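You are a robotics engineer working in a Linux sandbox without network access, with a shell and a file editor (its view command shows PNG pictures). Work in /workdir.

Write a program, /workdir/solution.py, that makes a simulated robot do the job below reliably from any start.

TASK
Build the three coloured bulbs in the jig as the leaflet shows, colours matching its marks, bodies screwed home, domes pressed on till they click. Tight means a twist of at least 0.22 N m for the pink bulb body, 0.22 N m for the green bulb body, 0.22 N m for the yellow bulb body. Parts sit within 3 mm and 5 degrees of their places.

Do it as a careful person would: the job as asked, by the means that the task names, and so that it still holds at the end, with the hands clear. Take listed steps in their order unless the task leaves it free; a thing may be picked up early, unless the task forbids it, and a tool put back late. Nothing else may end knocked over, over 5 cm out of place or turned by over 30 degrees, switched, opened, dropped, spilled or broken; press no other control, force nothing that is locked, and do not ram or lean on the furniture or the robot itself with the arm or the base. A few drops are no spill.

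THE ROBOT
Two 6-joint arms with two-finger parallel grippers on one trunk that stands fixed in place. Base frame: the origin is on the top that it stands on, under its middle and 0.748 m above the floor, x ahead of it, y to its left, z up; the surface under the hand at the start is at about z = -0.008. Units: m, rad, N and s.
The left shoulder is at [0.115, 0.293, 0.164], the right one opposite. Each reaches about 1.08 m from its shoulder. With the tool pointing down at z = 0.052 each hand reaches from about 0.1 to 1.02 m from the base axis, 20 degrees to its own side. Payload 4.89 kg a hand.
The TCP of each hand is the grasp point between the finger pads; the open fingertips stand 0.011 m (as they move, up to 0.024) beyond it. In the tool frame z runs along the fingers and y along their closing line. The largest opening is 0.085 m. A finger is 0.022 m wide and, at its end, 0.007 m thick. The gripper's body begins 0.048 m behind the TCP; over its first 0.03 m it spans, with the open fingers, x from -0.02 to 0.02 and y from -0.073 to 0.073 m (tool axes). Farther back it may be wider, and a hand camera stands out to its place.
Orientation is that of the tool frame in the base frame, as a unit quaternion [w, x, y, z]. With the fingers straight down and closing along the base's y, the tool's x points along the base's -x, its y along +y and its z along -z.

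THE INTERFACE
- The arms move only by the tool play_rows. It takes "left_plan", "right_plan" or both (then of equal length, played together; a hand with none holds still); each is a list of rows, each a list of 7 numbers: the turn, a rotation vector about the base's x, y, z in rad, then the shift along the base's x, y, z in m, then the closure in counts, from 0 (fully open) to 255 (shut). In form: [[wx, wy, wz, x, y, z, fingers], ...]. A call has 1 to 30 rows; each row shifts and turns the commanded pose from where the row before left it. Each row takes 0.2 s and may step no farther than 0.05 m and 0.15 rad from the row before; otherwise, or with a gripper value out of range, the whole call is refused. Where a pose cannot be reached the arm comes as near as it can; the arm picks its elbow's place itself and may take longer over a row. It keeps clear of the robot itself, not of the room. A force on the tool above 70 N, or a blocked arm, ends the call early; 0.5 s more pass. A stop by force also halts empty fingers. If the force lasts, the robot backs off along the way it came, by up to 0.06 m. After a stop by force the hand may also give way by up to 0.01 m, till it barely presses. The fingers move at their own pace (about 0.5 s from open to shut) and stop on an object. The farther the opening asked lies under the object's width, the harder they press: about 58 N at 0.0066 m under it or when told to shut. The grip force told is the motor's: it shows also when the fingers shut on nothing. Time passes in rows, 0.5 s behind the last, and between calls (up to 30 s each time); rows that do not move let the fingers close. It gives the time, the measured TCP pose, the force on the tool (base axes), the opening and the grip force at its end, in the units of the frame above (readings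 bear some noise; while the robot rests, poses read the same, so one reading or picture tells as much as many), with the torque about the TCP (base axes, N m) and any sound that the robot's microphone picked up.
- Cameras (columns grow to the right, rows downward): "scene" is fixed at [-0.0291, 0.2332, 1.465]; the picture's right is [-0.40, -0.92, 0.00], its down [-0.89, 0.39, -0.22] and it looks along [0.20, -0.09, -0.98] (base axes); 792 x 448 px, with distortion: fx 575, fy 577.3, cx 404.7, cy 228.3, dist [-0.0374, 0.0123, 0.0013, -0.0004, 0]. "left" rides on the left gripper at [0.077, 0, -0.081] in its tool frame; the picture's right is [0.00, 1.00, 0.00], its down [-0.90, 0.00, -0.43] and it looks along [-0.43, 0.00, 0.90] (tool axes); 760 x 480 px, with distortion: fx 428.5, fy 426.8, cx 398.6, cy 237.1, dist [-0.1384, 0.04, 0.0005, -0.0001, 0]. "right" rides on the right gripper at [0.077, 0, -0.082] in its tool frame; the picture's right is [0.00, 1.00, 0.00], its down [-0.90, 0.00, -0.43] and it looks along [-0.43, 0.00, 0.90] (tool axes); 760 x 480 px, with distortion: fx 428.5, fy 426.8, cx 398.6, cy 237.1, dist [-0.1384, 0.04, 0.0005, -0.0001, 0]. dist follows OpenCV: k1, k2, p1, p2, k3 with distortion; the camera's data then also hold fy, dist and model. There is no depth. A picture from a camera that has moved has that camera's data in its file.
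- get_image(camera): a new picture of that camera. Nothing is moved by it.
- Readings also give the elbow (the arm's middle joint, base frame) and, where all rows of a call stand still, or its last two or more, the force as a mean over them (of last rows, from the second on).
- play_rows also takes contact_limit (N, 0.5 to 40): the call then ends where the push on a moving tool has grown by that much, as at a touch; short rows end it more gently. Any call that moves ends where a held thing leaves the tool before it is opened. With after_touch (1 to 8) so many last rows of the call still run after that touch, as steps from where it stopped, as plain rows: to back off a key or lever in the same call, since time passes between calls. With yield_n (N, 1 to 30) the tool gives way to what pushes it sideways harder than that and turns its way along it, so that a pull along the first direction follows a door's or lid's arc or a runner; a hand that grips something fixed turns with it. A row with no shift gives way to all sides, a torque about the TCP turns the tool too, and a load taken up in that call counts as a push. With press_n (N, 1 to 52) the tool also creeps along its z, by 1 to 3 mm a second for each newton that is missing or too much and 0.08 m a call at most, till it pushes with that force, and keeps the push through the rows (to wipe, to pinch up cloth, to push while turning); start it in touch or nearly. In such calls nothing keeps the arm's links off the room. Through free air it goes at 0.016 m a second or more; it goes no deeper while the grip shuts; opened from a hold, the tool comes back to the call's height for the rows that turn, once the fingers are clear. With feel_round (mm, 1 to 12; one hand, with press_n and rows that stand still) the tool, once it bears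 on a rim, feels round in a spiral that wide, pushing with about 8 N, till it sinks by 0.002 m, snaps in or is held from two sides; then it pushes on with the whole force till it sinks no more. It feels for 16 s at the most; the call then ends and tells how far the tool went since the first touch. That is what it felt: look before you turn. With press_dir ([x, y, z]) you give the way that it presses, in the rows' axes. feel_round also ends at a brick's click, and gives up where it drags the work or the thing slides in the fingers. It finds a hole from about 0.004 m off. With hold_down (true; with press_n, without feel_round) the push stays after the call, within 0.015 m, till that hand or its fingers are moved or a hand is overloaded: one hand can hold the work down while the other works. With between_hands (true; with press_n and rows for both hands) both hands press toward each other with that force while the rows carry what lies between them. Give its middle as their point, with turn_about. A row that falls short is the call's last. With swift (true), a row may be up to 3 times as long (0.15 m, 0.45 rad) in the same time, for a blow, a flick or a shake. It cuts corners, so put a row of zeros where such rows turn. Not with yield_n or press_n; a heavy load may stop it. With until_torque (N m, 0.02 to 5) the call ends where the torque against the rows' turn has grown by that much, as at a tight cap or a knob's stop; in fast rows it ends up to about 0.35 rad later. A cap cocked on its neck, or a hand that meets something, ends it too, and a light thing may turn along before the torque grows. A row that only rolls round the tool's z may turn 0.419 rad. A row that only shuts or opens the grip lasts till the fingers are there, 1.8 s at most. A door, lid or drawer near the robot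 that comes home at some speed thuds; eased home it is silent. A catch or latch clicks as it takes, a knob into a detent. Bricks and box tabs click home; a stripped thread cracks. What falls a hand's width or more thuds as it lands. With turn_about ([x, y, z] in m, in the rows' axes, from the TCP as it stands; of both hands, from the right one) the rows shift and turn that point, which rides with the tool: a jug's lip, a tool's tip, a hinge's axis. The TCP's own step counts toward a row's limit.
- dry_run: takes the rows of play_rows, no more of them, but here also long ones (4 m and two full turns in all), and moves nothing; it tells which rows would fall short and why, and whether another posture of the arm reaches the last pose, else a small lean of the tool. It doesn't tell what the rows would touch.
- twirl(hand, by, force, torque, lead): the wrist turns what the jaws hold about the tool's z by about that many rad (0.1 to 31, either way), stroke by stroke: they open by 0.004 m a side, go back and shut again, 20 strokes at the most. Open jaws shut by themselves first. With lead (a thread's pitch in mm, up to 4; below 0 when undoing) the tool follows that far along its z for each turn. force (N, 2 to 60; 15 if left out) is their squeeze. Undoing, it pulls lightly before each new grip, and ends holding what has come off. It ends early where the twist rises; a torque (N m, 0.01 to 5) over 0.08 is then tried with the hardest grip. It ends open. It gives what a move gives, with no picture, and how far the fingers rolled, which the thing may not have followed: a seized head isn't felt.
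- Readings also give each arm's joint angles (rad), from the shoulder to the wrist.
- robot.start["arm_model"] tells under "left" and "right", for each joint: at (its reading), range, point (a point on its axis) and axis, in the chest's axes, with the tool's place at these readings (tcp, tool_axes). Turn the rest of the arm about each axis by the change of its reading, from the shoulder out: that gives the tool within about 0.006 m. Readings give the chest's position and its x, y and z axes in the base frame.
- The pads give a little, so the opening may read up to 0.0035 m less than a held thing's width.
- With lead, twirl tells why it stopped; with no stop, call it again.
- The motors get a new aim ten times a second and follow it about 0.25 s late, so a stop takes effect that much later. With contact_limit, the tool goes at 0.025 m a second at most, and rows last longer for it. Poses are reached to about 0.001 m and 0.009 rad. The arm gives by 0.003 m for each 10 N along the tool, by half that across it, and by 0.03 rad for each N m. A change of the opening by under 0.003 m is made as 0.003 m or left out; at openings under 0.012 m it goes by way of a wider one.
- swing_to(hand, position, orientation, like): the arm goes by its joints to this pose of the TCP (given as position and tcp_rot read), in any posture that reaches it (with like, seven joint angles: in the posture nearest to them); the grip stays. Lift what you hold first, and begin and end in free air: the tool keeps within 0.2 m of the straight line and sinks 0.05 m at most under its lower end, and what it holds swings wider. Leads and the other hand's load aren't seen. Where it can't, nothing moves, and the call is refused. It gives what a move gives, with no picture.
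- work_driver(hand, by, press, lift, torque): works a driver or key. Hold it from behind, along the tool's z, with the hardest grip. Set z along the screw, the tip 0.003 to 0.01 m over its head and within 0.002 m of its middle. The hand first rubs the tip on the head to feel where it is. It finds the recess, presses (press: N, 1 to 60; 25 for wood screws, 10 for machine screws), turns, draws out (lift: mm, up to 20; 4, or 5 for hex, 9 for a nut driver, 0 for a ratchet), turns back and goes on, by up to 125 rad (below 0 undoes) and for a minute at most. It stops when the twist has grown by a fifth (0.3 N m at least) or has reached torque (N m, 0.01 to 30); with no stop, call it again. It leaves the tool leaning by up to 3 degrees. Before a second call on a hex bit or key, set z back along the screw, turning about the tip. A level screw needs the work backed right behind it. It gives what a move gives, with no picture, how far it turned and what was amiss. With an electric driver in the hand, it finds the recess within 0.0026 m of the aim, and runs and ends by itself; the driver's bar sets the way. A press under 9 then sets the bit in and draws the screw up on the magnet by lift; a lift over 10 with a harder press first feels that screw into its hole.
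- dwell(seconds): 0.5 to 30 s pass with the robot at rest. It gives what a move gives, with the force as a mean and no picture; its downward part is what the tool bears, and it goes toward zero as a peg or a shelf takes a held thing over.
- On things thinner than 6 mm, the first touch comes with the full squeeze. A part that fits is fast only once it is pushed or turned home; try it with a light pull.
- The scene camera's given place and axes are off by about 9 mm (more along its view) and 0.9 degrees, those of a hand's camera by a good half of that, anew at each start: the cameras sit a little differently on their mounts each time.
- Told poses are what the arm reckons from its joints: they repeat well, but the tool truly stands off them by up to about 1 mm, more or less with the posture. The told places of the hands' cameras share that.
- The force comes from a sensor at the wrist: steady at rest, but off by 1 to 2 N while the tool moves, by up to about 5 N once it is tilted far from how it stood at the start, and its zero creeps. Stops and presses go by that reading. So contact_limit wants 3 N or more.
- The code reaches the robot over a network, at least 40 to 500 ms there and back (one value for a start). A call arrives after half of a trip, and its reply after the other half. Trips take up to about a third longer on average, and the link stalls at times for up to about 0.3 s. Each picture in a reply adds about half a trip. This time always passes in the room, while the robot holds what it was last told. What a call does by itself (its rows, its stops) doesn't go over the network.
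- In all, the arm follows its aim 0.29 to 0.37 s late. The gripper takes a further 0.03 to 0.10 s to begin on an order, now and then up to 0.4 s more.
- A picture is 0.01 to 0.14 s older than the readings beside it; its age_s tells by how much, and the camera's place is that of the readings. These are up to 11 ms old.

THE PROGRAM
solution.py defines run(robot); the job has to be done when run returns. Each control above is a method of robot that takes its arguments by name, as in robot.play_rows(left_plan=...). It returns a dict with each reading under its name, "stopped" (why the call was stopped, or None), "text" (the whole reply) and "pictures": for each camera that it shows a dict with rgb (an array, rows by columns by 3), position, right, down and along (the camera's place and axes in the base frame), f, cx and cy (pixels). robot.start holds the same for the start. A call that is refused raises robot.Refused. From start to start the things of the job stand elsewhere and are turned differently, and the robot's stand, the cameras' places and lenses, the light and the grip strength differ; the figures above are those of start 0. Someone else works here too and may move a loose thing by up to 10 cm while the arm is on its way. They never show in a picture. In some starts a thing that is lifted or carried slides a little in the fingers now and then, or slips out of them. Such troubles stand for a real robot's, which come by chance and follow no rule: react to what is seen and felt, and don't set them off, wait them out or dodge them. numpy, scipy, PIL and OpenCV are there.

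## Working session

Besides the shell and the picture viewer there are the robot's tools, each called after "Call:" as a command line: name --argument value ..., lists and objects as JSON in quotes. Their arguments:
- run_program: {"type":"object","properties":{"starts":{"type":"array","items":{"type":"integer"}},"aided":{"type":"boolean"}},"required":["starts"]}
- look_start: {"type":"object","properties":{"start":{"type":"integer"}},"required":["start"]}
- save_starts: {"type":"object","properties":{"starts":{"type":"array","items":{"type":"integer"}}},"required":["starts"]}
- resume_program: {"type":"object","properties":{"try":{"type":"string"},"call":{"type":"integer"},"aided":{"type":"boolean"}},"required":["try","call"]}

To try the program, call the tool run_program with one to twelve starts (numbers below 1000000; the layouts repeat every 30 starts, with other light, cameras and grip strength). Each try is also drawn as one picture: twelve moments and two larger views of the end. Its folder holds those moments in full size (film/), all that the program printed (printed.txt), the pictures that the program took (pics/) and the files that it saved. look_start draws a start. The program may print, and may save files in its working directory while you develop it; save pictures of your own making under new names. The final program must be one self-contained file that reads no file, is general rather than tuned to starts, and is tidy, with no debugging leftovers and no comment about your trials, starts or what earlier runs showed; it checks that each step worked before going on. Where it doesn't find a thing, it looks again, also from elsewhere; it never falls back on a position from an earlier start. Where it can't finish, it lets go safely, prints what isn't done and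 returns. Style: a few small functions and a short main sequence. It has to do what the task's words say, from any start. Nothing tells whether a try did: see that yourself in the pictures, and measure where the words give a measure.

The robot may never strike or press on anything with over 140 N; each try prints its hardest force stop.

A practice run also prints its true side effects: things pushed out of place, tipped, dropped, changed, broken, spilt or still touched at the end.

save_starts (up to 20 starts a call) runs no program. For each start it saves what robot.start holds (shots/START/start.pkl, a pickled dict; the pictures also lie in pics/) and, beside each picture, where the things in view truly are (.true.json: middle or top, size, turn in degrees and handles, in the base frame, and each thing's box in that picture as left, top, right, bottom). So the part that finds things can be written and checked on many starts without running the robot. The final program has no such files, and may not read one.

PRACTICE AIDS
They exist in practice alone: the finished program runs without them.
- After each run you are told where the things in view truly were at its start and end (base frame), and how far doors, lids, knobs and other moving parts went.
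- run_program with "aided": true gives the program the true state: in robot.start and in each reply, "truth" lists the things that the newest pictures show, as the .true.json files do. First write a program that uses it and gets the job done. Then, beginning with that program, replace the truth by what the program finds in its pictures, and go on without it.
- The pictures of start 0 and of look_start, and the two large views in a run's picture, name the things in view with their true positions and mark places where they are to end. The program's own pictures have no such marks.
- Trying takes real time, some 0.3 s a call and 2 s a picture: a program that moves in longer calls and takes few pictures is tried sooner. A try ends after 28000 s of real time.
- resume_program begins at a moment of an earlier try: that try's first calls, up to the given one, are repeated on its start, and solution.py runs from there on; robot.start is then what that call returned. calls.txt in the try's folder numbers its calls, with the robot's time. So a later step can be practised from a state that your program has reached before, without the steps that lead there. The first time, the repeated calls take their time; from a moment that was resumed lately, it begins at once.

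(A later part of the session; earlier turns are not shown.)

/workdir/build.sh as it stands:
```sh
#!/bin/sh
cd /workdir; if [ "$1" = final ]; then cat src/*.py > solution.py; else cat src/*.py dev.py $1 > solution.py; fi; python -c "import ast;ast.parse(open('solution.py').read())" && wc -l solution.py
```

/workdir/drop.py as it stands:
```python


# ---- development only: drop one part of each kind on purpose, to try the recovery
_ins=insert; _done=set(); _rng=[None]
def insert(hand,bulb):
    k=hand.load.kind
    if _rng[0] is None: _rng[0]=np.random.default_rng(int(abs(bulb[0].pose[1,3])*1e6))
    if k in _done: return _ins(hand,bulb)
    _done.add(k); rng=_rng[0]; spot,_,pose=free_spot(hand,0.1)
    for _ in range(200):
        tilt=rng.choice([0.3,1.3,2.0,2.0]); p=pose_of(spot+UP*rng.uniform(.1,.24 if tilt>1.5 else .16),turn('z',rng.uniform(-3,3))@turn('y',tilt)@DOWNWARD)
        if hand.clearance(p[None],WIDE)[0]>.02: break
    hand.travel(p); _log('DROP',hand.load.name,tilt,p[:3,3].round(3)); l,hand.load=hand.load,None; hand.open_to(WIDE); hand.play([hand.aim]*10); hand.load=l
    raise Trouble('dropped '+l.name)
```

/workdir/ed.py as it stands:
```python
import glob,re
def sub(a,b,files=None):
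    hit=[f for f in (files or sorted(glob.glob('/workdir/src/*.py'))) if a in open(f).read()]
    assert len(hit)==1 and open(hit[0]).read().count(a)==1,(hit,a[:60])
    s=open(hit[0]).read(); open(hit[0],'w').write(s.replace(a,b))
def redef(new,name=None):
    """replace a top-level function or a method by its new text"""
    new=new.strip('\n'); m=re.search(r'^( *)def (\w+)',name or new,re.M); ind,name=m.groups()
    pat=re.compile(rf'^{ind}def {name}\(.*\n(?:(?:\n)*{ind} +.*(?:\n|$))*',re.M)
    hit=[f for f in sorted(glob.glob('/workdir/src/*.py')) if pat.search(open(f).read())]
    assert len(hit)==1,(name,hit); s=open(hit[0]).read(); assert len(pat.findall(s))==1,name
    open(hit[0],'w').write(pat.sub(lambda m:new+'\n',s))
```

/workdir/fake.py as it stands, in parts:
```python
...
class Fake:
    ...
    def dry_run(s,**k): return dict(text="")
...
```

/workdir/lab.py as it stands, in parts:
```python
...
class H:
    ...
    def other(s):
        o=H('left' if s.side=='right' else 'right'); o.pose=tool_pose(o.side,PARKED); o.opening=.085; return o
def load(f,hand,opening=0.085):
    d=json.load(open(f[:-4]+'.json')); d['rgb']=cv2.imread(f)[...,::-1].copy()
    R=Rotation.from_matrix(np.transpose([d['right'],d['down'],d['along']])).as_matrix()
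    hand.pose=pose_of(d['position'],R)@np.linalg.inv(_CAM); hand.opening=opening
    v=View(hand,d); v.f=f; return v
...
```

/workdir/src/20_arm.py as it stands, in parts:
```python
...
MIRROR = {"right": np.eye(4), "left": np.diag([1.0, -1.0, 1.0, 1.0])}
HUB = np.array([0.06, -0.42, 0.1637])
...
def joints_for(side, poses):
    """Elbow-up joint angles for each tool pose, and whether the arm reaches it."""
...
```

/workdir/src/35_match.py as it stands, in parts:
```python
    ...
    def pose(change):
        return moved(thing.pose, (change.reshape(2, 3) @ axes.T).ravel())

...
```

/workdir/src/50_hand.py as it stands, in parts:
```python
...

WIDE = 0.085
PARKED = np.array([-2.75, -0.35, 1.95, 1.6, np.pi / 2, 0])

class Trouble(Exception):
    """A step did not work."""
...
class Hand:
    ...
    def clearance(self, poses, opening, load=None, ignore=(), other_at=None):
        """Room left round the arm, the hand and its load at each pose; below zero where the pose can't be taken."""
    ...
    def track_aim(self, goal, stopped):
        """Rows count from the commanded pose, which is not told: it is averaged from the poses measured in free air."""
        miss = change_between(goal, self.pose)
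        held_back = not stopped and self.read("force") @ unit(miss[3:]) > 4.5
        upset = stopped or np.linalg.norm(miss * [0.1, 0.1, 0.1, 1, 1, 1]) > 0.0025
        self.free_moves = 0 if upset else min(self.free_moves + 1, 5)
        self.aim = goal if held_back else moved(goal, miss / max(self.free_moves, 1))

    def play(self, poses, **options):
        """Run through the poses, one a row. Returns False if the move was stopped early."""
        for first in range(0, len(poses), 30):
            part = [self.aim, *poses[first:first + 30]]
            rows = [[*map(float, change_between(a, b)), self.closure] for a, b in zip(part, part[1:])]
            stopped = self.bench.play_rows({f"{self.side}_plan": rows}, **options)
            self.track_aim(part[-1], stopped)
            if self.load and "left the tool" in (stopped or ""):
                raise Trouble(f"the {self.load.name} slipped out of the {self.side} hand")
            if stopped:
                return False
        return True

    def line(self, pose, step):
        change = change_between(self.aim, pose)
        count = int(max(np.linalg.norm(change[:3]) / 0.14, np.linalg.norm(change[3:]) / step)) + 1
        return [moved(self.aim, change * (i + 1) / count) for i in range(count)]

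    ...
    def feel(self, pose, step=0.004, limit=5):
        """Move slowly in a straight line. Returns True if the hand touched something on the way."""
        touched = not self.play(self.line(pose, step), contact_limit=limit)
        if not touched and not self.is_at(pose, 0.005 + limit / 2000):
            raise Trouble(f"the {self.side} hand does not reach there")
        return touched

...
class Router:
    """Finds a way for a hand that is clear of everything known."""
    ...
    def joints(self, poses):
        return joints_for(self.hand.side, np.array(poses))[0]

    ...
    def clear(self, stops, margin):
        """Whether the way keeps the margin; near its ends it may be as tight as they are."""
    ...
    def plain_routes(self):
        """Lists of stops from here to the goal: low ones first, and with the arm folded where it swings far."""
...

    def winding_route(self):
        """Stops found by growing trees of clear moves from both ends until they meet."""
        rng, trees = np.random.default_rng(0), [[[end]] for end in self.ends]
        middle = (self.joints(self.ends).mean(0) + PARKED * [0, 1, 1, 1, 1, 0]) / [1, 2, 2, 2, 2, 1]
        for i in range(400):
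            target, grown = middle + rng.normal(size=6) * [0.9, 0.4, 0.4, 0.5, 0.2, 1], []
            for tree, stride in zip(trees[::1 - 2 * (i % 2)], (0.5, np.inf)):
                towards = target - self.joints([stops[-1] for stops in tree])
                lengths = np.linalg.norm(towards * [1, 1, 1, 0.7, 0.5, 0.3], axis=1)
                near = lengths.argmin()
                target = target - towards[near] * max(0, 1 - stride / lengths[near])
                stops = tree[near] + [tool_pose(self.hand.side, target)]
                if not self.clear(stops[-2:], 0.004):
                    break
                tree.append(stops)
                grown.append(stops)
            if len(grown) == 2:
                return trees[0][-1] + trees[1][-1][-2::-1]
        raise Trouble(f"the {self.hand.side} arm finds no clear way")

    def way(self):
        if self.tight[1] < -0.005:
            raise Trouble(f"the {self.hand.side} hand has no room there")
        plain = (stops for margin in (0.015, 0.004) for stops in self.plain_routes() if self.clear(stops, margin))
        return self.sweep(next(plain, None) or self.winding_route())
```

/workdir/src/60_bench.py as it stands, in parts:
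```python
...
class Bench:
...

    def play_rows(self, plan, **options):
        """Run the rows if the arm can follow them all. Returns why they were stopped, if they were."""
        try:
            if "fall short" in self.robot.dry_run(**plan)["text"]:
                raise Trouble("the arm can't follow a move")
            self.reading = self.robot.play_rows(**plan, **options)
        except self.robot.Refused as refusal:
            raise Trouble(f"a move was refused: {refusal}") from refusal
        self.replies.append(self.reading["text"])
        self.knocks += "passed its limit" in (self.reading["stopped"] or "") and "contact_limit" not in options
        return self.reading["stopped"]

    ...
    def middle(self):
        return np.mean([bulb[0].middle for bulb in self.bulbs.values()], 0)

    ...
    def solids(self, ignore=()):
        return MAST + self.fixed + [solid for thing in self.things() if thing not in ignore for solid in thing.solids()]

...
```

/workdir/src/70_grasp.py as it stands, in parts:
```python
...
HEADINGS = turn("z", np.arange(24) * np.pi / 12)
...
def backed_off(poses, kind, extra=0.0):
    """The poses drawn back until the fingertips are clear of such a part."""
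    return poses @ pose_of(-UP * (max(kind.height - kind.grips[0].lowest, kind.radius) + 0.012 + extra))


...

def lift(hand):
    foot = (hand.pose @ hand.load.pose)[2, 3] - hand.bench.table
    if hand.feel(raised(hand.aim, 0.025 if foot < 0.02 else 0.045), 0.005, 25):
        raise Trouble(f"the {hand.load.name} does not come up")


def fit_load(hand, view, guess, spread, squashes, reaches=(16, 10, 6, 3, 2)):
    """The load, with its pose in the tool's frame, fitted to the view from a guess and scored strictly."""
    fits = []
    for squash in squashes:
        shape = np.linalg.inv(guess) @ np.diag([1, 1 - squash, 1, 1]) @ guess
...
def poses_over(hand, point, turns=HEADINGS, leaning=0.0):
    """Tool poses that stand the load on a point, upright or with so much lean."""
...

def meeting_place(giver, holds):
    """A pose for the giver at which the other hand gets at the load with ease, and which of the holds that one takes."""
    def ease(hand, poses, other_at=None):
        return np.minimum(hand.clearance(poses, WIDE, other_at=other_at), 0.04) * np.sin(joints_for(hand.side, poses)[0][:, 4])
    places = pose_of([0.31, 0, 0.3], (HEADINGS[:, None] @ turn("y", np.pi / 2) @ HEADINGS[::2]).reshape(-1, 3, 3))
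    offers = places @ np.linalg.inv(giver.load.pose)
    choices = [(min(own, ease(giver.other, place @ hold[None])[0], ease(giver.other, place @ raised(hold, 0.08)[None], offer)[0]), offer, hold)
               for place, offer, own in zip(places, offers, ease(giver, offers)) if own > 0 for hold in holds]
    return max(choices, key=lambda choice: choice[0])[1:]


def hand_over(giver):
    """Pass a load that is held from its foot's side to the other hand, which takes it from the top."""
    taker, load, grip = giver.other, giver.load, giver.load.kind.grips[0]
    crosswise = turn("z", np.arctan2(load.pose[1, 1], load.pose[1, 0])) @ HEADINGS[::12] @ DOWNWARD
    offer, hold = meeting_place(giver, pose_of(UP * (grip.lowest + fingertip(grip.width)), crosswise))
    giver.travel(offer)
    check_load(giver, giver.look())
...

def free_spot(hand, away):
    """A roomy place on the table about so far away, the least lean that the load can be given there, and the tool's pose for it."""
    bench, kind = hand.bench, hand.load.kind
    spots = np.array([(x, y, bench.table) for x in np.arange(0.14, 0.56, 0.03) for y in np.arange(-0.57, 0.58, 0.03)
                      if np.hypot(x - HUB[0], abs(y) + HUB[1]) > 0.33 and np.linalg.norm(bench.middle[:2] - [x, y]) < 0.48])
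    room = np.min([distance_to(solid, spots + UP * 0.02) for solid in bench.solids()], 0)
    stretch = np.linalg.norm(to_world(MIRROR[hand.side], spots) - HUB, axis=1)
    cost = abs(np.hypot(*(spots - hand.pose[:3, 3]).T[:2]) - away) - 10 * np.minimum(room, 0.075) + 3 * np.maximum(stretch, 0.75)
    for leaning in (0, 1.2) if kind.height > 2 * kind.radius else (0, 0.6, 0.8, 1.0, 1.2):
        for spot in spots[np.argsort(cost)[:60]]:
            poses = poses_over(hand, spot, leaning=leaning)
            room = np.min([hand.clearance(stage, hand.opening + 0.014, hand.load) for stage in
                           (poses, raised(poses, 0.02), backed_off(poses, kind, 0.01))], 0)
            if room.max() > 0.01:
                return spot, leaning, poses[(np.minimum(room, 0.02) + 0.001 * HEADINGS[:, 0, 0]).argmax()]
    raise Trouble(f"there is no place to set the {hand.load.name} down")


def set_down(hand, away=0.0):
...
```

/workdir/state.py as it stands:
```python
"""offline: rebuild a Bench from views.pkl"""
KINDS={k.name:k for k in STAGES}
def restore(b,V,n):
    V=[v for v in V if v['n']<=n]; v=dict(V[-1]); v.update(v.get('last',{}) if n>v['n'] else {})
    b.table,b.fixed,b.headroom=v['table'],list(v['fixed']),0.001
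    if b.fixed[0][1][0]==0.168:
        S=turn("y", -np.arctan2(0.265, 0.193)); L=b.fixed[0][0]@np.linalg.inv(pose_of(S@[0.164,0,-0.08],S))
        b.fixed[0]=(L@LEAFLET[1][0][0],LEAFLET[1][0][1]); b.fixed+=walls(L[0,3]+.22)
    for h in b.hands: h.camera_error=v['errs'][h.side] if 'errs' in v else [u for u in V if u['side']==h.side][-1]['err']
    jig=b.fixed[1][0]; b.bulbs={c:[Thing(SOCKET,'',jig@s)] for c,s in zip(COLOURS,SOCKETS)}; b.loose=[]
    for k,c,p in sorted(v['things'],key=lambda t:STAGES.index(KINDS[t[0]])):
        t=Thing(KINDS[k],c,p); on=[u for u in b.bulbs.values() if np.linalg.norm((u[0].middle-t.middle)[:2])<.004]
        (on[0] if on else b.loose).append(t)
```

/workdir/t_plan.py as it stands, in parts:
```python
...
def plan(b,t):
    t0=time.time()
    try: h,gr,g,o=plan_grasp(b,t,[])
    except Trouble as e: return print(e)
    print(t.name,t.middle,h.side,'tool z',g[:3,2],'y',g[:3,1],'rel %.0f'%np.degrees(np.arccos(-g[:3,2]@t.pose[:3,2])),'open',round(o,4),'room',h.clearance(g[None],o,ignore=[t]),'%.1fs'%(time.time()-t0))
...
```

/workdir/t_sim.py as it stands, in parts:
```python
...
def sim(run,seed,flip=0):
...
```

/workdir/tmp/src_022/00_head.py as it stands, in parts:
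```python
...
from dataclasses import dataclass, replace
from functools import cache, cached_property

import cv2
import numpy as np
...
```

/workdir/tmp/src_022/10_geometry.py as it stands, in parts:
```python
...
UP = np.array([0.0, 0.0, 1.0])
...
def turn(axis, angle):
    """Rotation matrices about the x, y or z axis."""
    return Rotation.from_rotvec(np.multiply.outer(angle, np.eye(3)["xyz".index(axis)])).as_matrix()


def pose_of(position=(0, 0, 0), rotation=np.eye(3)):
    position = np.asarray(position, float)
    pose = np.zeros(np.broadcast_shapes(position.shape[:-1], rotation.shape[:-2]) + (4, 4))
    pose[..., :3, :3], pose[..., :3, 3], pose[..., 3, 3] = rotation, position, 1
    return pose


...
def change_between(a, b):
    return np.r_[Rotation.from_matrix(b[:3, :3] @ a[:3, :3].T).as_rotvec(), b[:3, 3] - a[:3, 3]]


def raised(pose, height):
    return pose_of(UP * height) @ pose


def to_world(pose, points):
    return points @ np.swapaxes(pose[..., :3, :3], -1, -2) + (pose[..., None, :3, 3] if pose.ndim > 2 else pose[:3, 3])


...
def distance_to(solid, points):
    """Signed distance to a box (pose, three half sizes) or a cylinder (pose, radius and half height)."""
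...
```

```bash
cd /workdir && cp -r src tmp/src_026 && cat > tmp/e.py <<'EOF'
from ed import *
redef('''
    def play(self, poses, **options):
        """Run through the poses, one a row. Returns False if the move was stopped early."""
        for first in range(0, len(poses), MOST_ROWS):
            part = poses[first:first + MOST_ROWS]
            if not self.can_follow(part):
                raise Trouble(f"the {self.side} arm can't follow a move")
            stopped = self.bench.play_rows(self.plan(part), **options)
            self.track_aim(part[-1], stopped)
            if self.load and "left the tool" in (stopped or ""):
                raise Trouble(f"the {self.load.name} slipped out of the {self.side} hand")
            if stopped:
                return False
        return True
''')
sub('''    def play(self, poses, **options):''','''    def plan(self, poses):
        return {f"{self.side}_plan": [[*map(float, change_between(a, b)), self.closure] for a, b in zip([self.aim, *poses], poses)]}

    def can_follow(self, poses):
        """Whether the robot reaches the poses, which are thinned out to one call's rows."""
        thinned = poses[::-int(np.ceil(len(poses) / MOST_ROWS))][::-1]
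        with suppress(self.bench.robot.Refused):
            return "fall short" not in self.bench.robot.dry_run(**self.plan(thinned))["text"]
        return False

    def play(self, poses, **options):''')
sub('''WIDE = 0.085
''','''WIDE, MOST_ROWS = 0.085, 30
''')
redef('''
    def play_rows(self, plan, **options):
        """Run the rows. Returns why they were stopped, if they were."""
        try:
            self.reading = self.robot.play_rows(**plan, **options)
        except self.robot.Refused as refusal:
            raise Trouble(f"a move was refused: {refusal}") from refusal
        self.replies.append(self.reading["text"])
        self.knocks += "passed its limit" in (self.reading["stopped"] or "") and "contact_limit" not in options
        return self.reading["stopped"]
''')
sub('''    def winding_route(self):
        """Stops found by growing trees of clear moves from both ends until they meet."""
        rng, trees = np.random.default_rng(0), [[[end]] for end in self.ends]''','''    def winding_route(self, seed):
        """Stops found by growing trees of clear moves from both ends until they meet."""
        rng, trees = np.random.default_rng(seed), [[[end]] for end in self.ends]''')
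redef('''
    def way(self):
        if self.tight[1] < -0.005:
            raise Trouble(f"the {self.hand.side} hand has no room there")
        plain = (stops for margin in (0.015, 0.004) for stops in self.plain_routes() if self.clear(stops, margin))
        for poses in map(self.sweep, chain(plain, map(self.winding_route, range(3)))):
            if self.hand.can_follow(poses):
                return poses
        raise Trouble(f"the {self.hand.side} arm can't follow any clear way")
''')
sub('''from functools import cache, cached_property
''','''from functools import cache, cached_property
from itertools import chain
''')
redef('''
def lift(hand):
    """Raise the load: straight up, or along the fingers where the robot is in its own way."""
    height = 0.025 if (hand.pose @ hand.load.pose)[2, 3] < hand.bench.table + 0.02 else 0.045
    goal = raised(hand.aim, height)
    if not hand.can_follow(hand.line(goal, 0.005)):
        goal = hand.aim @ pose_of(-UP * height)
    if hand.feel(goal, 0.005, 25):
        raise Trouble(f"the {hand.load.name} does not come up")
''')
redef('''
def meeting_place(giver, holds):
    """A pose for the giver at which the other hand gets at the load with ease, and which of the holds that one takes."""
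    def ease(hand, poses, other_at=None):
        return np.minimum(hand.clearance(poses, WIDE, other_at=other_at), 0.04) * np.sin(joints_for(hand.side, poses)[0][:, 4])

    def taking(place, offer, hold):
        return min(ease(giver.other, place @ hold[None])[0], ease(giver.other, place @ raised(hold, 0.08)[None], offer)[0])
    places = pose_of([0.31, 0, 0.3], (HEADINGS[:, None] @ turn("y", np.pi / 2) @ HEADINGS[::2]).reshape(-1, 3, 3))
    offers = places @ np.linalg.inv(giver.load.pose)
    giving = np.minimum(ease(giver, offers), ease(giver, backed_off(offers, giver.load.kind, 0.01)))
    choices = [(min(own, taking(place, offer, hold)), offer, hold)
               for place, offer, own in zip(places, offers, giving) if own > 0 for hold in holds]
    if not choices:
        raise Trouble(f"the {giver.load.name} can't be handed over")
    return max(choices, key=lambda choice: choice[0])[1:]
''')
redef('''
def free_spot(hand, away):
    """A roomy place on the table about so far away, the least lean that the load can be given there, and the tool's pose for it."""
    bench, kind = hand.bench, hand.load.kind
    spots = np.array([(x, y, bench.table) for x in np.arange(0.14, 0.56, 0.03) for y in np.arange(-0.57, 0.58, 0.03)
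                      if np.hypot(x - HUB[0], abs(y) + HUB[1]) > 0.33 and np.linalg.norm(bench.middle[:2] - [x, y]) < 0.48])
    space = np.min([distance_to(solid, spots + UP * 0.02) for solid in bench.solids()], 0)
    stretch = np.linalg.norm(to_world(MIRROR[hand.side], spots) - HUB, axis=1)
    cost = abs(np.hypot(*(spots - hand.pose[:3, 3]).T[:2]) - away) + 3 * np.maximum(stretch, 0.75)
    for leaning in (0, 1.2) if kind.height > 2 * kind.radius else (0, 0.6, 0.8, 1.0, 1.2):
        for spot in spots[np.argsort(cost - 10 * np.minimum(space, 0.075 + 0.04 * leaning))[:60]]:
            poses = poses_over(hand, spot, leaning=leaning)
            room = np.min([hand.clearance(stage, hand.opening + 0.014, hand.load) for stage in
                           (poses, raised(poses, 0.02), backed_off(poses, kind, 0.01))], 0)
            if room.max() > 0.01:
                return spot, leaning, poses[(np.minimum(room, 0.02) + 0.001 * HEADINGS[:, 0, 0]).argmax()]
    raise Trouble(f"there is no place to set the {hand.load.name} down")
''')
EOF
python - < tmp/e.py; cat fake.py; cat t_plan.py; sed -n 1,40p lab.py; python - <<'EOF'
import pickle,collections,re
D=pickle.load(open('/workdir/runs/025_start30/dry.pkl','rb'))
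for k,v in collections.Counter(re.sub(r'[-\d.]+(, [-\d.]+)*','#',t)[:260] for _,_,t in D).most_common(20): print(v,k)
EOF
```

```text
import pickle,numpy as np,sys
from scipy.spatial.transform import Rotation
class Fake:
    class Refused(Exception): pass
    def __init__(s,n):
        s.start=pickle.load(open(f'/workdir/shots/{n}/start.pkl','rb')); s.st={k:v for k,v in s.start.items() if k!='pictures'}; s.rows=0
    def play_rows(s,**k):
        for side in ('left','right'):
            for r in k.get(side+'_plan',[]):
                assert np.linalg.norm(r[:3])<=.15 and np.linalg.norm(r[3:6])<=.05,r
                s.st[side+'_position']=list(np.array(s.st[side+'_position'])+r[3:6]); s.rows+=1
                s.st[side+'_tcp_rot']=list((Rotation.from_rotvec(r[:3])*Rotation.from_quat(s.st[side+'_tcp_rot'],scalar_first=True)).as_quat(scalar_first=True))
        return dict(s.st,stopped=None,text="")
    def dry_run(s,**k): return dict(text="")
    def get_image(s,camera): print(camera,np.round(s.st[camera+'_position'],3),s.rows); return {}
from lab import *
exec(open('state.py').read())
from fake import Fake
def bench(run,n=10**6):
    V=pickle.load(open(f'runs/{run}/views.pkl','rb')); f=Fake(0)
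    for s in('left','right'):
        p=tool_pose(s,PARKED); f.start[s+'_position']=p[:3,3]; f.start[s+'_tcp_rot']=Rotation.from_matrix(p[:3,:3]).as_quat(scalar_first=True)
    b=Bench(f); restore(b,V,n); return b,V
def plan(b,t):
    t0=time.time()
    try: h,gr,g,o=plan_grasp(b,t,[])
    except Trouble as e: return print(e)
    print(t.name,t.middle,h.side,'tool z',g[:3,2],'y',g[:3,1],'rel %.0f'%np.degrees(np.arccos(-g[:3,2]@t.pose[:3,2])),'open',round(o,4),'room',h.clearance(g[None],o,ignore=[t]),'%.1fs'%(time.time()-t0))
if __name__=='__main__':
    b,V=bench(sys.argv[1])
    for t in b.loose:
        if lean(t.pose)>.1: plan(b,t)
    for u in b.bulbs.values(): del u[1:]
    for t in b.loose:
        if lean(t.pose)>.1: plan(b,t)
def views_of(run,V,sel=None):
    err=V[-1].get('errs') or {s:[u for u in V if u['side']==s][-1]['err'] for s in('left','right')}; out=[]
    for i,(v,f) in enumerate(zip(V,pics(run))):
        if sel is None or sel(i,v):
            h=H(v['side']); h.camera_error=err[v['side']]; w=load(f,h,v['opening']); w.v=v; out.append(w)
    return out
"""offline helper: loads src pieces and saved pictures"""
import glob,json,sys,time,pickle,os
exec(''.join(open(f).read() for f in sorted(glob.glob(os.environ.get('SRC','/workdir/src')+'/*.py'))))
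np.set_printoptions(precision=4,suppress=True,linewidth=170)
_CAM=pose_of([0.077,0,-0.0813],Rotation.from_matrix(np.array([[0,1,0],[-.9027,0,-.4302],[-.4302,0,.9027]]).T).as_matrix())
class H:
    def __init__(s,side): s.side=side; s.camera_error=np.zeros(6)
    balls=Hand.balls
    @property
    def other(s):
        o=H('left' if s.side=='right' else 'right'); o.pose=tool_pose(o.side,PARKED); o.opening=.085; return o
def load(f,hand,opening=0.085):
    d=json.load(open(f[:-4]+'.json')); d['rgb']=cv2.imread(f)[...,::-1].copy()
    R=Rotation.from_matrix(np.transpose([d['right'],d['down'],d['along']])).as_matrix()
    hand.pose=pose_of(d['position'],R)@np.linalg.inv(_CAM); hand.opening=opening
    v=View(hand,d); v.f=f; return v
def pics(run,side='*'): return [f for f in sorted(glob.glob(f'/workdir/runs/{run}/pics/*_{side}.png'),key=lambda f:int(f.split('/')[-1].split('_')[0])) if '/000_' not in f and 'scene' not in f]
def tile(ims,cols,out='/workdir/tmp/s.png'):
    ims=list(ims)
    while len(ims)%cols: ims.append(ims[0]*0)
    cv2.imwrite(out,np.vstack([np.hstack(ims[i:i+cols]) for i in range(0,len(ims),cols)]))
def classes(v):
    C=np.array([(180,50,255),(0,200,0),(0,230,255),(255,60,0),(20,60,110),(255,255,255)],float)
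    im=np.clip(finish_table()[v.shades][...,:6].astype(float)@C,0,255).astype(np.uint8)
    im=np.maximum(im,cv2.imread(v.f)//3); m=(v.free<1).astype(np.uint8)
    im[cv2.dilate(m,np.ones((3,3)))>m]=(0,0,255); return im
def draw(v,things=(),fix=(),sc=1):
    im=cv2.imread(v.f).copy(); im=cv2.resize(im,None,fx=sc,fy=sc,interpolation=cv2.INTER_CUBIC if sc>1 else cv2.INTER_AREA)
    def dots(P,c):
        for x,y in (v.project(P)+.5)*sc-.5:
            if abs(x)<5000 and abs(y)<5000: cv2.circle(im,(int(x*16),int(y*16)),12,c,-1,cv2.LINE_AA,4)
    for t in things: dots(t.contour(v,[u for u in things if u is not t and np.linalg.norm(u.middle-t.middle)<.15])[0],(0,0,255))
    for f,p in fix: dots(to_world(p,f[0][0]),(255,255,0))
    return im
def crop(v,things,at,half=.045,n=260):
    d=np.linalg.norm(at-v.pose[:3,3]); r=v.lens['f']*half/d; sc=n/2/r; im=draw(v,things,sc=sc); c=(v.project(at)+.5)*sc-.5
    return cv2.getRectSubPix(im,(n,n),tuple(map(float,c)))
def yaw(p): return round(float(np.degrees(np.arctan2(p[1,0],p[0,0]))),1)
518 every row is in reach
71 left hand would fall short: row # (row #: the arm would meet the robot's body; short by # m and # rad; no clear posture reaches the last pose from here; it does with the tool turned by [#] rad about the base axes)
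66 right hand would fall short: row # (row #: the arm would meet the robot's body; short by # m and # rad; no clear posture reaches the last pose from here; it does with the tool turned by [#] rad about the base axes)
22 right hand would fall short: row # (row #: the arm would meet the robot's body; short by # m and # rad; another posture of the arm reaches the last pose)
18 left hand would fall short: row # (row #: the arm would meet the robot's body; short by # m and # rad; another posture of the arm reaches the last pose)
3 right hand would fall short: row # (row #: the arm would meet the robot's body; short by # m and # rad; no clear posture reaches the last pose from here)
2 left hand would fall short: row # (row #: the arm would meet the robot's body; short by # m and # rad; no clear posture reaches the last pose from here)
```

```bash
cd /workdir && sed -i 's/def w(r): t0=time.time(); print(.\[rrt.,end=..); o=_w(r)/def w(r,s): t0=time.time(); print("[rrt",end=""); o=_w(r,s)/' t_sim.py && grep -n "def w" t_sim.py && (timeout 550 python - 022_start58,022_start21,022_start24 0.4 0 2 3 < t_sim.py > tmp/a.txt 2>&1 & timeout 550 python - 022_start25,022_start27,022_start49 0.4 0 2 3 < t_sim.py > tmp/b.txt 2>&1; wait); cat tmp/a.txt tmp/b.txt | cut -c1-700
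```

```text
19:def w(r,s): t0=time.time(); print("[rrt",end=""); o=_w(r,s); print(f' {time.time()-t0:.0f}s]',end=''); return o
022_start58 0 [down green light disc g0.0192 rel18 lean0][down yellow light disc g0.0192 rel18 lean0]ok rows 1838 10s
022_start58 2 [down pink bulb body g0.0555 rel0 lean0][down heat sink g0.0455 rel18 lean0][rrtTrying again: the left arm finds no clear way.
FAIL the left arm finds no clear way pink light disc [ 0.4996 -0.2496  0.0048] 2.4
022_start58 3 [down pink bulb body g0.0555 rel0 lean0][down yellow bulb body g0.0555 rel45 lean0][down bulb driver g0.012 rel81 lean0][down heat sink g0.0455 rel18 lean0][down pink bulb dome g0.0555 rel0 lean0][down green bulb dome g0.0555 rel0 lean0]ok rows 2897 25s
022_start21 0 [down green bulb body g0.0555 rel18 lean0][down heat sink g0.0455 rel27 lean0]ok rows 1709 9s
022_start21 2 [down pink bulb body g0.0555 rel0 lean0][down green bulb body g0.0555 rel9 lean0][down heat sink g0.0455 rel27 lean0][down pink light disc g0.0192 rel0 lean0]ok rows 2547 20s
022_start21 3 [down green bulb body g0.0555 rel90 lean0][down bulb driver g0.0194 rel63 lean0][down heat sink g0.0455 rel0 lean0][down heat sink g0.0455 rel0 lean0][down pink light disc g0.04 rel18 lean0.6][down pink bulb dome g0.0555 rel0 lean0][down yellow bulb dome g0.0555 rel0 lean0]ok rows 3124 30s
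022_start24 0 [down yellow bulb body g0.0555 rel18 lean0][down pink light disc g0.0192 rel27 lean0][down green light disc g0.0192 rel27 lean0]ok rows 2068 12s
022_start24 2 [down green bulb body g0.0555 rel0 lean0][down heat sink g0.0455 rel72 lean0.6][down green light disc g0.0192 rel27 lean0][down yellow light disc g0.0192 rel9 lean0][down pink bulb dome g0.0555 rel9 lean0]ok rows 2159 19s
022_start24 3 [down bulb driver g0.0194 rel63 lean0][down bulb driver g0.0194 rel81 lean1.2][down heat sink g0.0455 rel63 lean0.6][down pink light disc g0.0192 rel27 lean0][down green light disc g0.0192 rel9 lean0][down yellow light disc g0.0192 rel9 lean0][down green bulb dome g0.0555 rel0 lean0][down yellow bulb dome g0.0555 rel0 lean0]ok rows 3073 27s
<stdin>:18: RuntimeWarning: invalid value encountered in arccos
022_start25 0 [down heat sink g0.0455 rel27 lean0]ok rows 1399 11s
022_start25 2 [down green bulb body g0.0555 rel0 lean0][down bulb driver g0.012 rel81 lean0][down heat sink g0.0455 rel27 lean0][down yellow light disc g0.04 rel0 lean0.6][down pink bulb dome g0.0555 relnan lean0]ok rows 2268 26s
022_start25 3 [down bulb driver g0.0194 rel45 lean0][down heat sink g0.0455 rel0 lean0][down heat sink g0.0455 rel54 lean0.6][down green bulb dome g0.0555 rel0 lean0]ok rows 2294 21s
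022_start27 0 ok rows 1689 8s
022_start27 2 [down green bulb body g0.0555 rel0 lean0][down pink light disc g0.0192 rel0 lean0][down green light disc g0.0192 rel0 lean0]ok rows 2509 17s
022_start27 3 [down yellow bulb body g0.0555 rel0 lean0][down green bulb body g0.0555 rel18 lean0][down bulb driver g0.0194 rel54 lean0][down bulb driver g0.0194 rel90 lean1.2][down heat sink g0.0455 rel18 lean0]ok rows 2592 19s
022_start49 0 [down bulb driver g0.012 rel9 lean0][down green light disc g0.0192 rel27 lean0]ok rows 1553 10s
022_start49 2 [down green bulb body g0.0555 rel0 lean0][rrtTrying again: the right arm finds no clear way.
FAIL the right arm finds no clear way pink light disc [ 0.2252 -0.3985  0.0048] 2.4
022_start49 3 [down yellow bulb body g0.0555 rel54 lean0][down bulb driver g0.0194 rel45 lean0][down bulb driver g0.012 rel9 lean0][down heat sink g0.0455 rel54 lean0.6][down heat sink g0.0455 rel18 lean0][down green light disc g0.0192 rel9 lean0][down pink bulb dome g0.0555 relnan lean0][down green bulb dome g0.0555 rel0 lean0]ok rows 2525 25s
```

```bash
cd /workdir && cat > tmp/x.py <<'EOF'
import sys; sys.argv=['x']
from t_sim import *
import traceback
_w2=Router.winding_route
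def w2(r,s):
    h=r.hand; print(); print(h.side,'joints',r.joints(r.ends).round(2),'tight',r.tight,'other',joints_for(h.other.side,h.other.pose[None])[0].round(2),h.other.pose[:3,3],h.pose[:3,3],[f.name for f in traceback.extract_stack()][-6:])
    return _w2(r,s)
Router.winding_route=w2
sim('022_start58',2,.4); sim('022_start49',2,.4)
EOF
python - < tmp/x.py
```

```text
022_start58 2 [down pink bulb body g0.0555 rel0 lean0][down heat sink g0.0455 rel18 lean0]
left joints [[-2.75 -0.35  1.95  1.6   1.57 -0.  ]
 [ 1.09  0.27  2.56  4.4   2.14  1.57]] tight [0.0618 0.0079] other [[0.43 0.07 1.65 1.2  0.96 0.78]] [ 0.3157 -0.0033  0.3074] [-0.2088  0.6759  0.3095] ['set_down', 'hand_over', 'take_hold', 'travel', 'way', 'w2']
[rrtTrying again: the left arm finds no clear way.
FAIL the left arm finds no clear way pink light disc [ 0.4996 -0.2496  0.0048] 2.4
022_start49 2 [down green bulb body g0.0555 rel0 lean0]
right joints [[-2.75 -0.35  1.95  1.6   1.57 -0.  ]
 [ 1.09  0.27  2.56  4.4   2.14  1.57]] tight [0.0618 0.0079] other [[0.43 0.07 1.65 1.2  0.96 0.78]] [0.3157 0.0033 0.3074] [-0.2088 -0.6759  0.3095] ['set_down', 'hand_over', 'take_hold', 'travel', 'way', 'w2']
[rrtTrying again: the right arm finds no clear way.
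FAIL the right arm finds no clear way pink light disc [ 0.2252 -0.3985  0.0048] 2.4
```

```bash
cd /workdir && cat > tmp/x.py <<'EOF'
import sys; sys.argv=['x']
from t_sim import *
def mp(giver, holds):
    def ease(hand, poses, other_at=None):
        return np.minimum(hand.clearance(poses, WIDE, other_at=other_at), 0.04) * np.sin(joints_for(hand.side, poses)[0][:, 4])
    def taking(place, offer, hold):
        return ease(giver.other, place @ hold[None])[0], ease(giver.other, place @ raised(hold, 0.08)[None], offer)[0]
    print(giver.load.name,giver.load.pose)
    for at in ([.31,0,.3],[.31,0,.4],[.38,0,.36],[.31,.12,.3],[.31,-.12,.3]):
      for el in (np.pi/2,1.2,1.9):
        places = pose_of(at, (HEADINGS[:, None] @ turn("y", el) @ HEADINGS[::2]).reshape(-1, 3, 3))
        offers = places @ np.linalg.inv(giver.load.pose)
        giving = np.minimum(ease(giver, offers), ease(giver, backed_off(offers, giver.load.kind, 0.01)))
        ch=[((own, *taking(place, offer, hold)), offer, place@hold) for place, offer, own in zip(places, offers, giving) if own > 0 for hold in holds]
        c=max(ch,key=lambda c:min(c[0]))
        print(at,round(el,1),len(ch),np.round(c[0],3),joints_for(giver.side,c[1][None])[0].round(1),joints_for(giver.other.side,c[2][None])[0].round(1))
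    raise Trouble('x')
lab.meeting_place=mp
sim('022_start58',2,.4); 
EOF
python - < tmp/x.py; sed -i "s/^lab.meeting_place=mp/_m=meeting_place\nlab.meeting_place=lambda g,h:(mp if g.load.kind is DISC else _m)(g,h)/" tmp/x.py; python - < tmp/x.py
```

```text
022_start58 2 pink bulb body [[-0.     -1.      0.      0.    ]
 [ 1.     -0.      0.     -0.    ]
 [ 0.      0.      1.     -0.0393]
 [ 0.      0.      0.      1.    ]]
[0.31, 0, 0.3] 1.6 254 [0.022 0.018 0.022] [[0.5 0.3 2.5 4.4 1.1 2.1]] [[ 0.1  0.2  1.9  0.5  0.5 -2.6]]
[0.31, 0, 0.3] 1.2 72 [0.016 0.028 0.016] [[ 0.4  0.6  1.6 -0.   0.7 -1.5]] [[ 1.1 -0.2  2.5  3.4  2.1  0.7]]
[0.31, 0, 0.3] 1.9 340 [0.034 0.02  0.023] [[ 0.6 -0.   2.5  3.7  1.1  1.9]] [[ 0.1  0.4  1.9  0.1  0.5 -0.1]]
[0.31, 0, 0.4] 1.6 240 [0.04  0.024 0.025] [[ 0.7 -0.   2.4  4.   1.5  2.1]] [[ 0.1  0.3  1.5  0.2  0.6 -2.6]]
[0.31, 0, 0.4] 1.2 158 [0.027 0.028 0.016] [[ 0.4  0.5  1.4 -0.2  0.7 -1. ]] [[ 1.1 -0.4  2.3  3.1  2.1  1.3]]
[0.31, 0, 0.4] 1.9 284 [0.034 0.021 0.023] [[ 0.6 -0.3  2.4  3.3  1.1  1.9]] [[ 0.1  0.3  1.8 -0.2  0.5 -0.1]]
[0.38, 0, 0.36] 1.6 148 [0.025 0.038 0.029] [[0.3 0.5 1.3 0.2 0.7 2.1]] [[ 0.9  0.1  2.5  4.1  1.9 -2.6]]
[0.38, 0, 0.36] 1.2 66 [0.022 0.039 0.034] [[ 0.3  0.6  1.4 -0.3  0.6  1. ]] [[ 0.5 -0.4  2.5  3.2  1.3 -0.1]]
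[0.38, 0, 0.36] 1.9 282 [0.021 0.016 0.019] [[ 0.3 -0.1  2.3  3.3  0.7  1.6]] [[ 0.   0.4  1.8 -0.3  0.4 -0.4]]
[0.31, 0.12, 0.3] 1.6 194 [0.032 0.031 0.031] [[ 1.   0.5  2.1  4.2  1.8 -1.6]] [[-0.1  0.2  1.8  0.5  0.9 -0. ]]
022_start58 2 [down pink bulb body g0.0555 rel0 lean0][down heat sink g0.0455 rel18 lean0]pink light disc [[-0.7071 -0.      0.7071 -0.0006]
 [-0.     -1.     -0.      0.    ]
 [ 0.7071 -0.      0.7071  0.0098]
 [ 0.      0.      0.      1.    ]]
[0.31, 0, 0.3] 1.6 218 [0.033 0.027 0.007] [[0.4 0.1 1.6 1.2 1.  0.8]] [[1.  0.3 2.5 4.4 2.1 1.6]]
[0.31, 0, 0.3] 1.2 132 [0.039 0.033 0.032] [[ 0.9 -0.1  2.5  3.7  1.8 -2.6]] [[ 0.4  0.4  1.4  0.6  1.  -0.8]]
[0.31, 0, 0.3] 1.9 298 [0.039 0.019 0.023] [[ 0.7 -0.3  2.1  2.2  1.4  2.8]] [[ 0.2  0.4  1.9 -0.   0.5 -2.3]]
[0.31, 0, 0.4] 1.6 198 [0.03  0.04  0.025] [[ 0.4 -0.1  1.6  1.1  0.9  1. ]] [[ 0.7 -0.2  2.6  3.9  1.5  1.6]]
[0.31, 0, 0.4] 1.2 134 [0.039 0.033 0.032] [[ 0.9 -0.3  2.4  3.3  1.8 -2.6]] [[ 0.4  0.4  1.1  0.4  1.  -0.8]]
[0.31, 0, 0.4] 1.9 294 [0.039 0.019 0.023] [[ 0.7 -0.3  1.8  2.   1.4  2.8]] [[ 0.2  0.3  1.8 -0.3  0.5 -2.3]]
[0.38, 0, 0.36] 1.6 158 [0.037 0.038 0.035] [[0.5 0.5 1.  0.6 1.2 1. ]] [[0.8 0.1 2.4 4.1 1.9 2.1]]
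[0.38, 0, 0.36] 1.2 86 [0.029 0.039 0.038] [[0.3 0.3 1.3 0.6 0.8 0.4]] [[ 0.8 -0.2  2.4  3.3  1.8  1.7]]
[0.38, 0, 0.36] 1.9 260 [0.02  0.012 0.015] [[0.9 0.3 2.3 4.3 2.1 0.9]] [[ 0.1  0.5  1.6 -0.2  0.5  1.9]]
[0.31, 0.12, 0.3] 1.6 138 [0.036 0.03  0.033] [[ 0.7 -0.1  2.2  3.   1.2 -2.8]] [[-0.1  0.2  1.8  0.5  0.8 -1. ]]
[0.31, 0.12, 0.3] 1.2 80 [0.04  0.036 0.035] [[ 0.9  0.3  2.3  4.2  1.5 -2.2]] [[ 0.2  0.3  1.5  0.6  1.1 -0.3]]
[0.31, 0.12, 0.3] 1.9 220 [0.037 0.031 0.033] [[ 0.7 -0.   2.   2.4  1.2 -2.8]] [[-0.   0.4  1.9  0.3  0.9 -1.3]]
[0.31, -0.12, 0.3] 1.6 254 [0.034 0.039 0.032] [[ 0.1 -0.   1.8  1.   1.   1.2]] [[0.8 0.4 2.4 4.3 1.3 2.1]]
[0.31, -0.12, 0.3] 1.2 148 [0.035 0.039 0.039] [[0.1 0.2 1.7 0.7 1.  0.7]] [[1.  0.1 2.3 3.6 1.8 2.2]]
[0.31, -0.12, 0.3] 1.9 328 [ 0.039 -0.021 -0.036] [[ 0.4 -0.6  2.2  2.1  1.4  2.8]] [[ 0.5  0.7  1.4 -0.3  0.5 -2.3]]
Trying again: x.
FAIL x pink light disc [ 0.4996 -0.2496  0.0048] 2.4Traceback (most recent call last):
  File "<stdin>", line 19, in <module>
  File "/workdir/t_sim.py", line 38, in sim
    try: build(b,kind,c)
         ~~~~~^^^^^^^^^^
  File "<string>", line 1450, in build
  File "<string>", line 1268, in set_down
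  File "<string>", line 1232, in hand_over
  File "<stdin>", line 15, in mp
ValueError: max() iterable argument is empty
```

```bash
cd /workdir && cat > tmp/e.py <<'EOF'
from ed import *
sub('''    places = pose_of([0.31, 0, 0.3], (HEADINGS[:, None] @ turn("y", np.pi / 2) @ HEADINGS[::2]).reshape(-1, 3, 3))
''','''    rotations = (HEADINGS[:, None] @ turn("y", 1.35) @ HEADINGS[::2]).reshape(-1, 3, 3)
    places = np.vstack([pose_of([0.32, y, 0.31], rotations) for y in (-0.1, 0.1)])
''')
EOF
python - < tmp/e.py; (timeout 550 python - 022_start58,022_start56,022_start59 0.5 2 4 5 < t_sim.py > tmp/a.txt 2>&1 & timeout 550 python - 022_start49,017_start11,017_start20 0.4 2 4 5 < t_sim.py > tmp/b.txt 2>&1; wait); cat tmp/a.txt tmp/b.txt | sed -e 's/\[down [^]]*lean0\]/./g' | cut -c1-400
```

```text
<stdin>:18: RuntimeWarning: invalid value encountered in arccos
022_start58 2 ..[rrt 1s].[down green light disc g0.04 rel18 lean0.6].[rrt 2s]..ok rows 3122 37s
022_start58 4 ..[down pink light disc g0.04 rel0 lean0.6].ok rows 2278 25s
022_start58 5 .[down bulb driver g0.0194 rel72 lean1.2].[down green light disc g0.04 rel0 lean0.6]..ok rows 3378 31s
022_start56 2 ..[down heat sink g0.0455 rel54 lean0.6][down heat sink g0.0455 rel63 lean0.6][down pink light disc g0.04 rel0 lean0.6]..ok rows 3030 39s
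022_start56 4 ...[down green light disc g0.04 rel18 lean0.6]...ok rows 2765 38s
022_start56 5 ...[down pink light disc g0.04 rel0 lean0.6]..ok rows 2280 27s
022_start59 2 ..[down pink light disc g0.04 rel0 lean0.6].[down yellow light disc g0.04 rel18 lean0.6]ok rows 2462 38s
022_start59 4 ...[rrt 1s].ok rows 2559 18s
022_start59 5 .....ok rows 2996 24s
<stdin>:18: RuntimeWarning: invalid value encountered in arccos
022_start49 2 .[rrt 1s].ok rows 2026 17s
022_start49 4 [down heat sink g0.0455 rel72 lean0.6].[down green light disc g0.04 rel27 lean0.6]ok rows 2143 25s
022_start49 5 .....ok rows 2737 20s
017_start11 2 ....[down heat sink g0.0455 rel63 lean0.6][down green light disc g0.04 rel0 lean0.6].ok rows 2547 38s
017_start11 4 [down bulb driver g0.0194 rel72 lean1.2].[down heat sink g0.0455 rel90 lean0.6][down pink light disc g0.04 rel27 lean0.6]ok rows 2262 27s
017_start11 5 .....ok rows 2718 22s
017_start20 2 ..[rrt 1s].ok rows 2037 20s
017_start20 4 ....ok rows 2365 20s
017_start20 5 ...[rrt 1s].ok rows 2865 24s
```

```bash
cd /workdir && ./build.sh drop.py
```

```text
1583 solution.py
```

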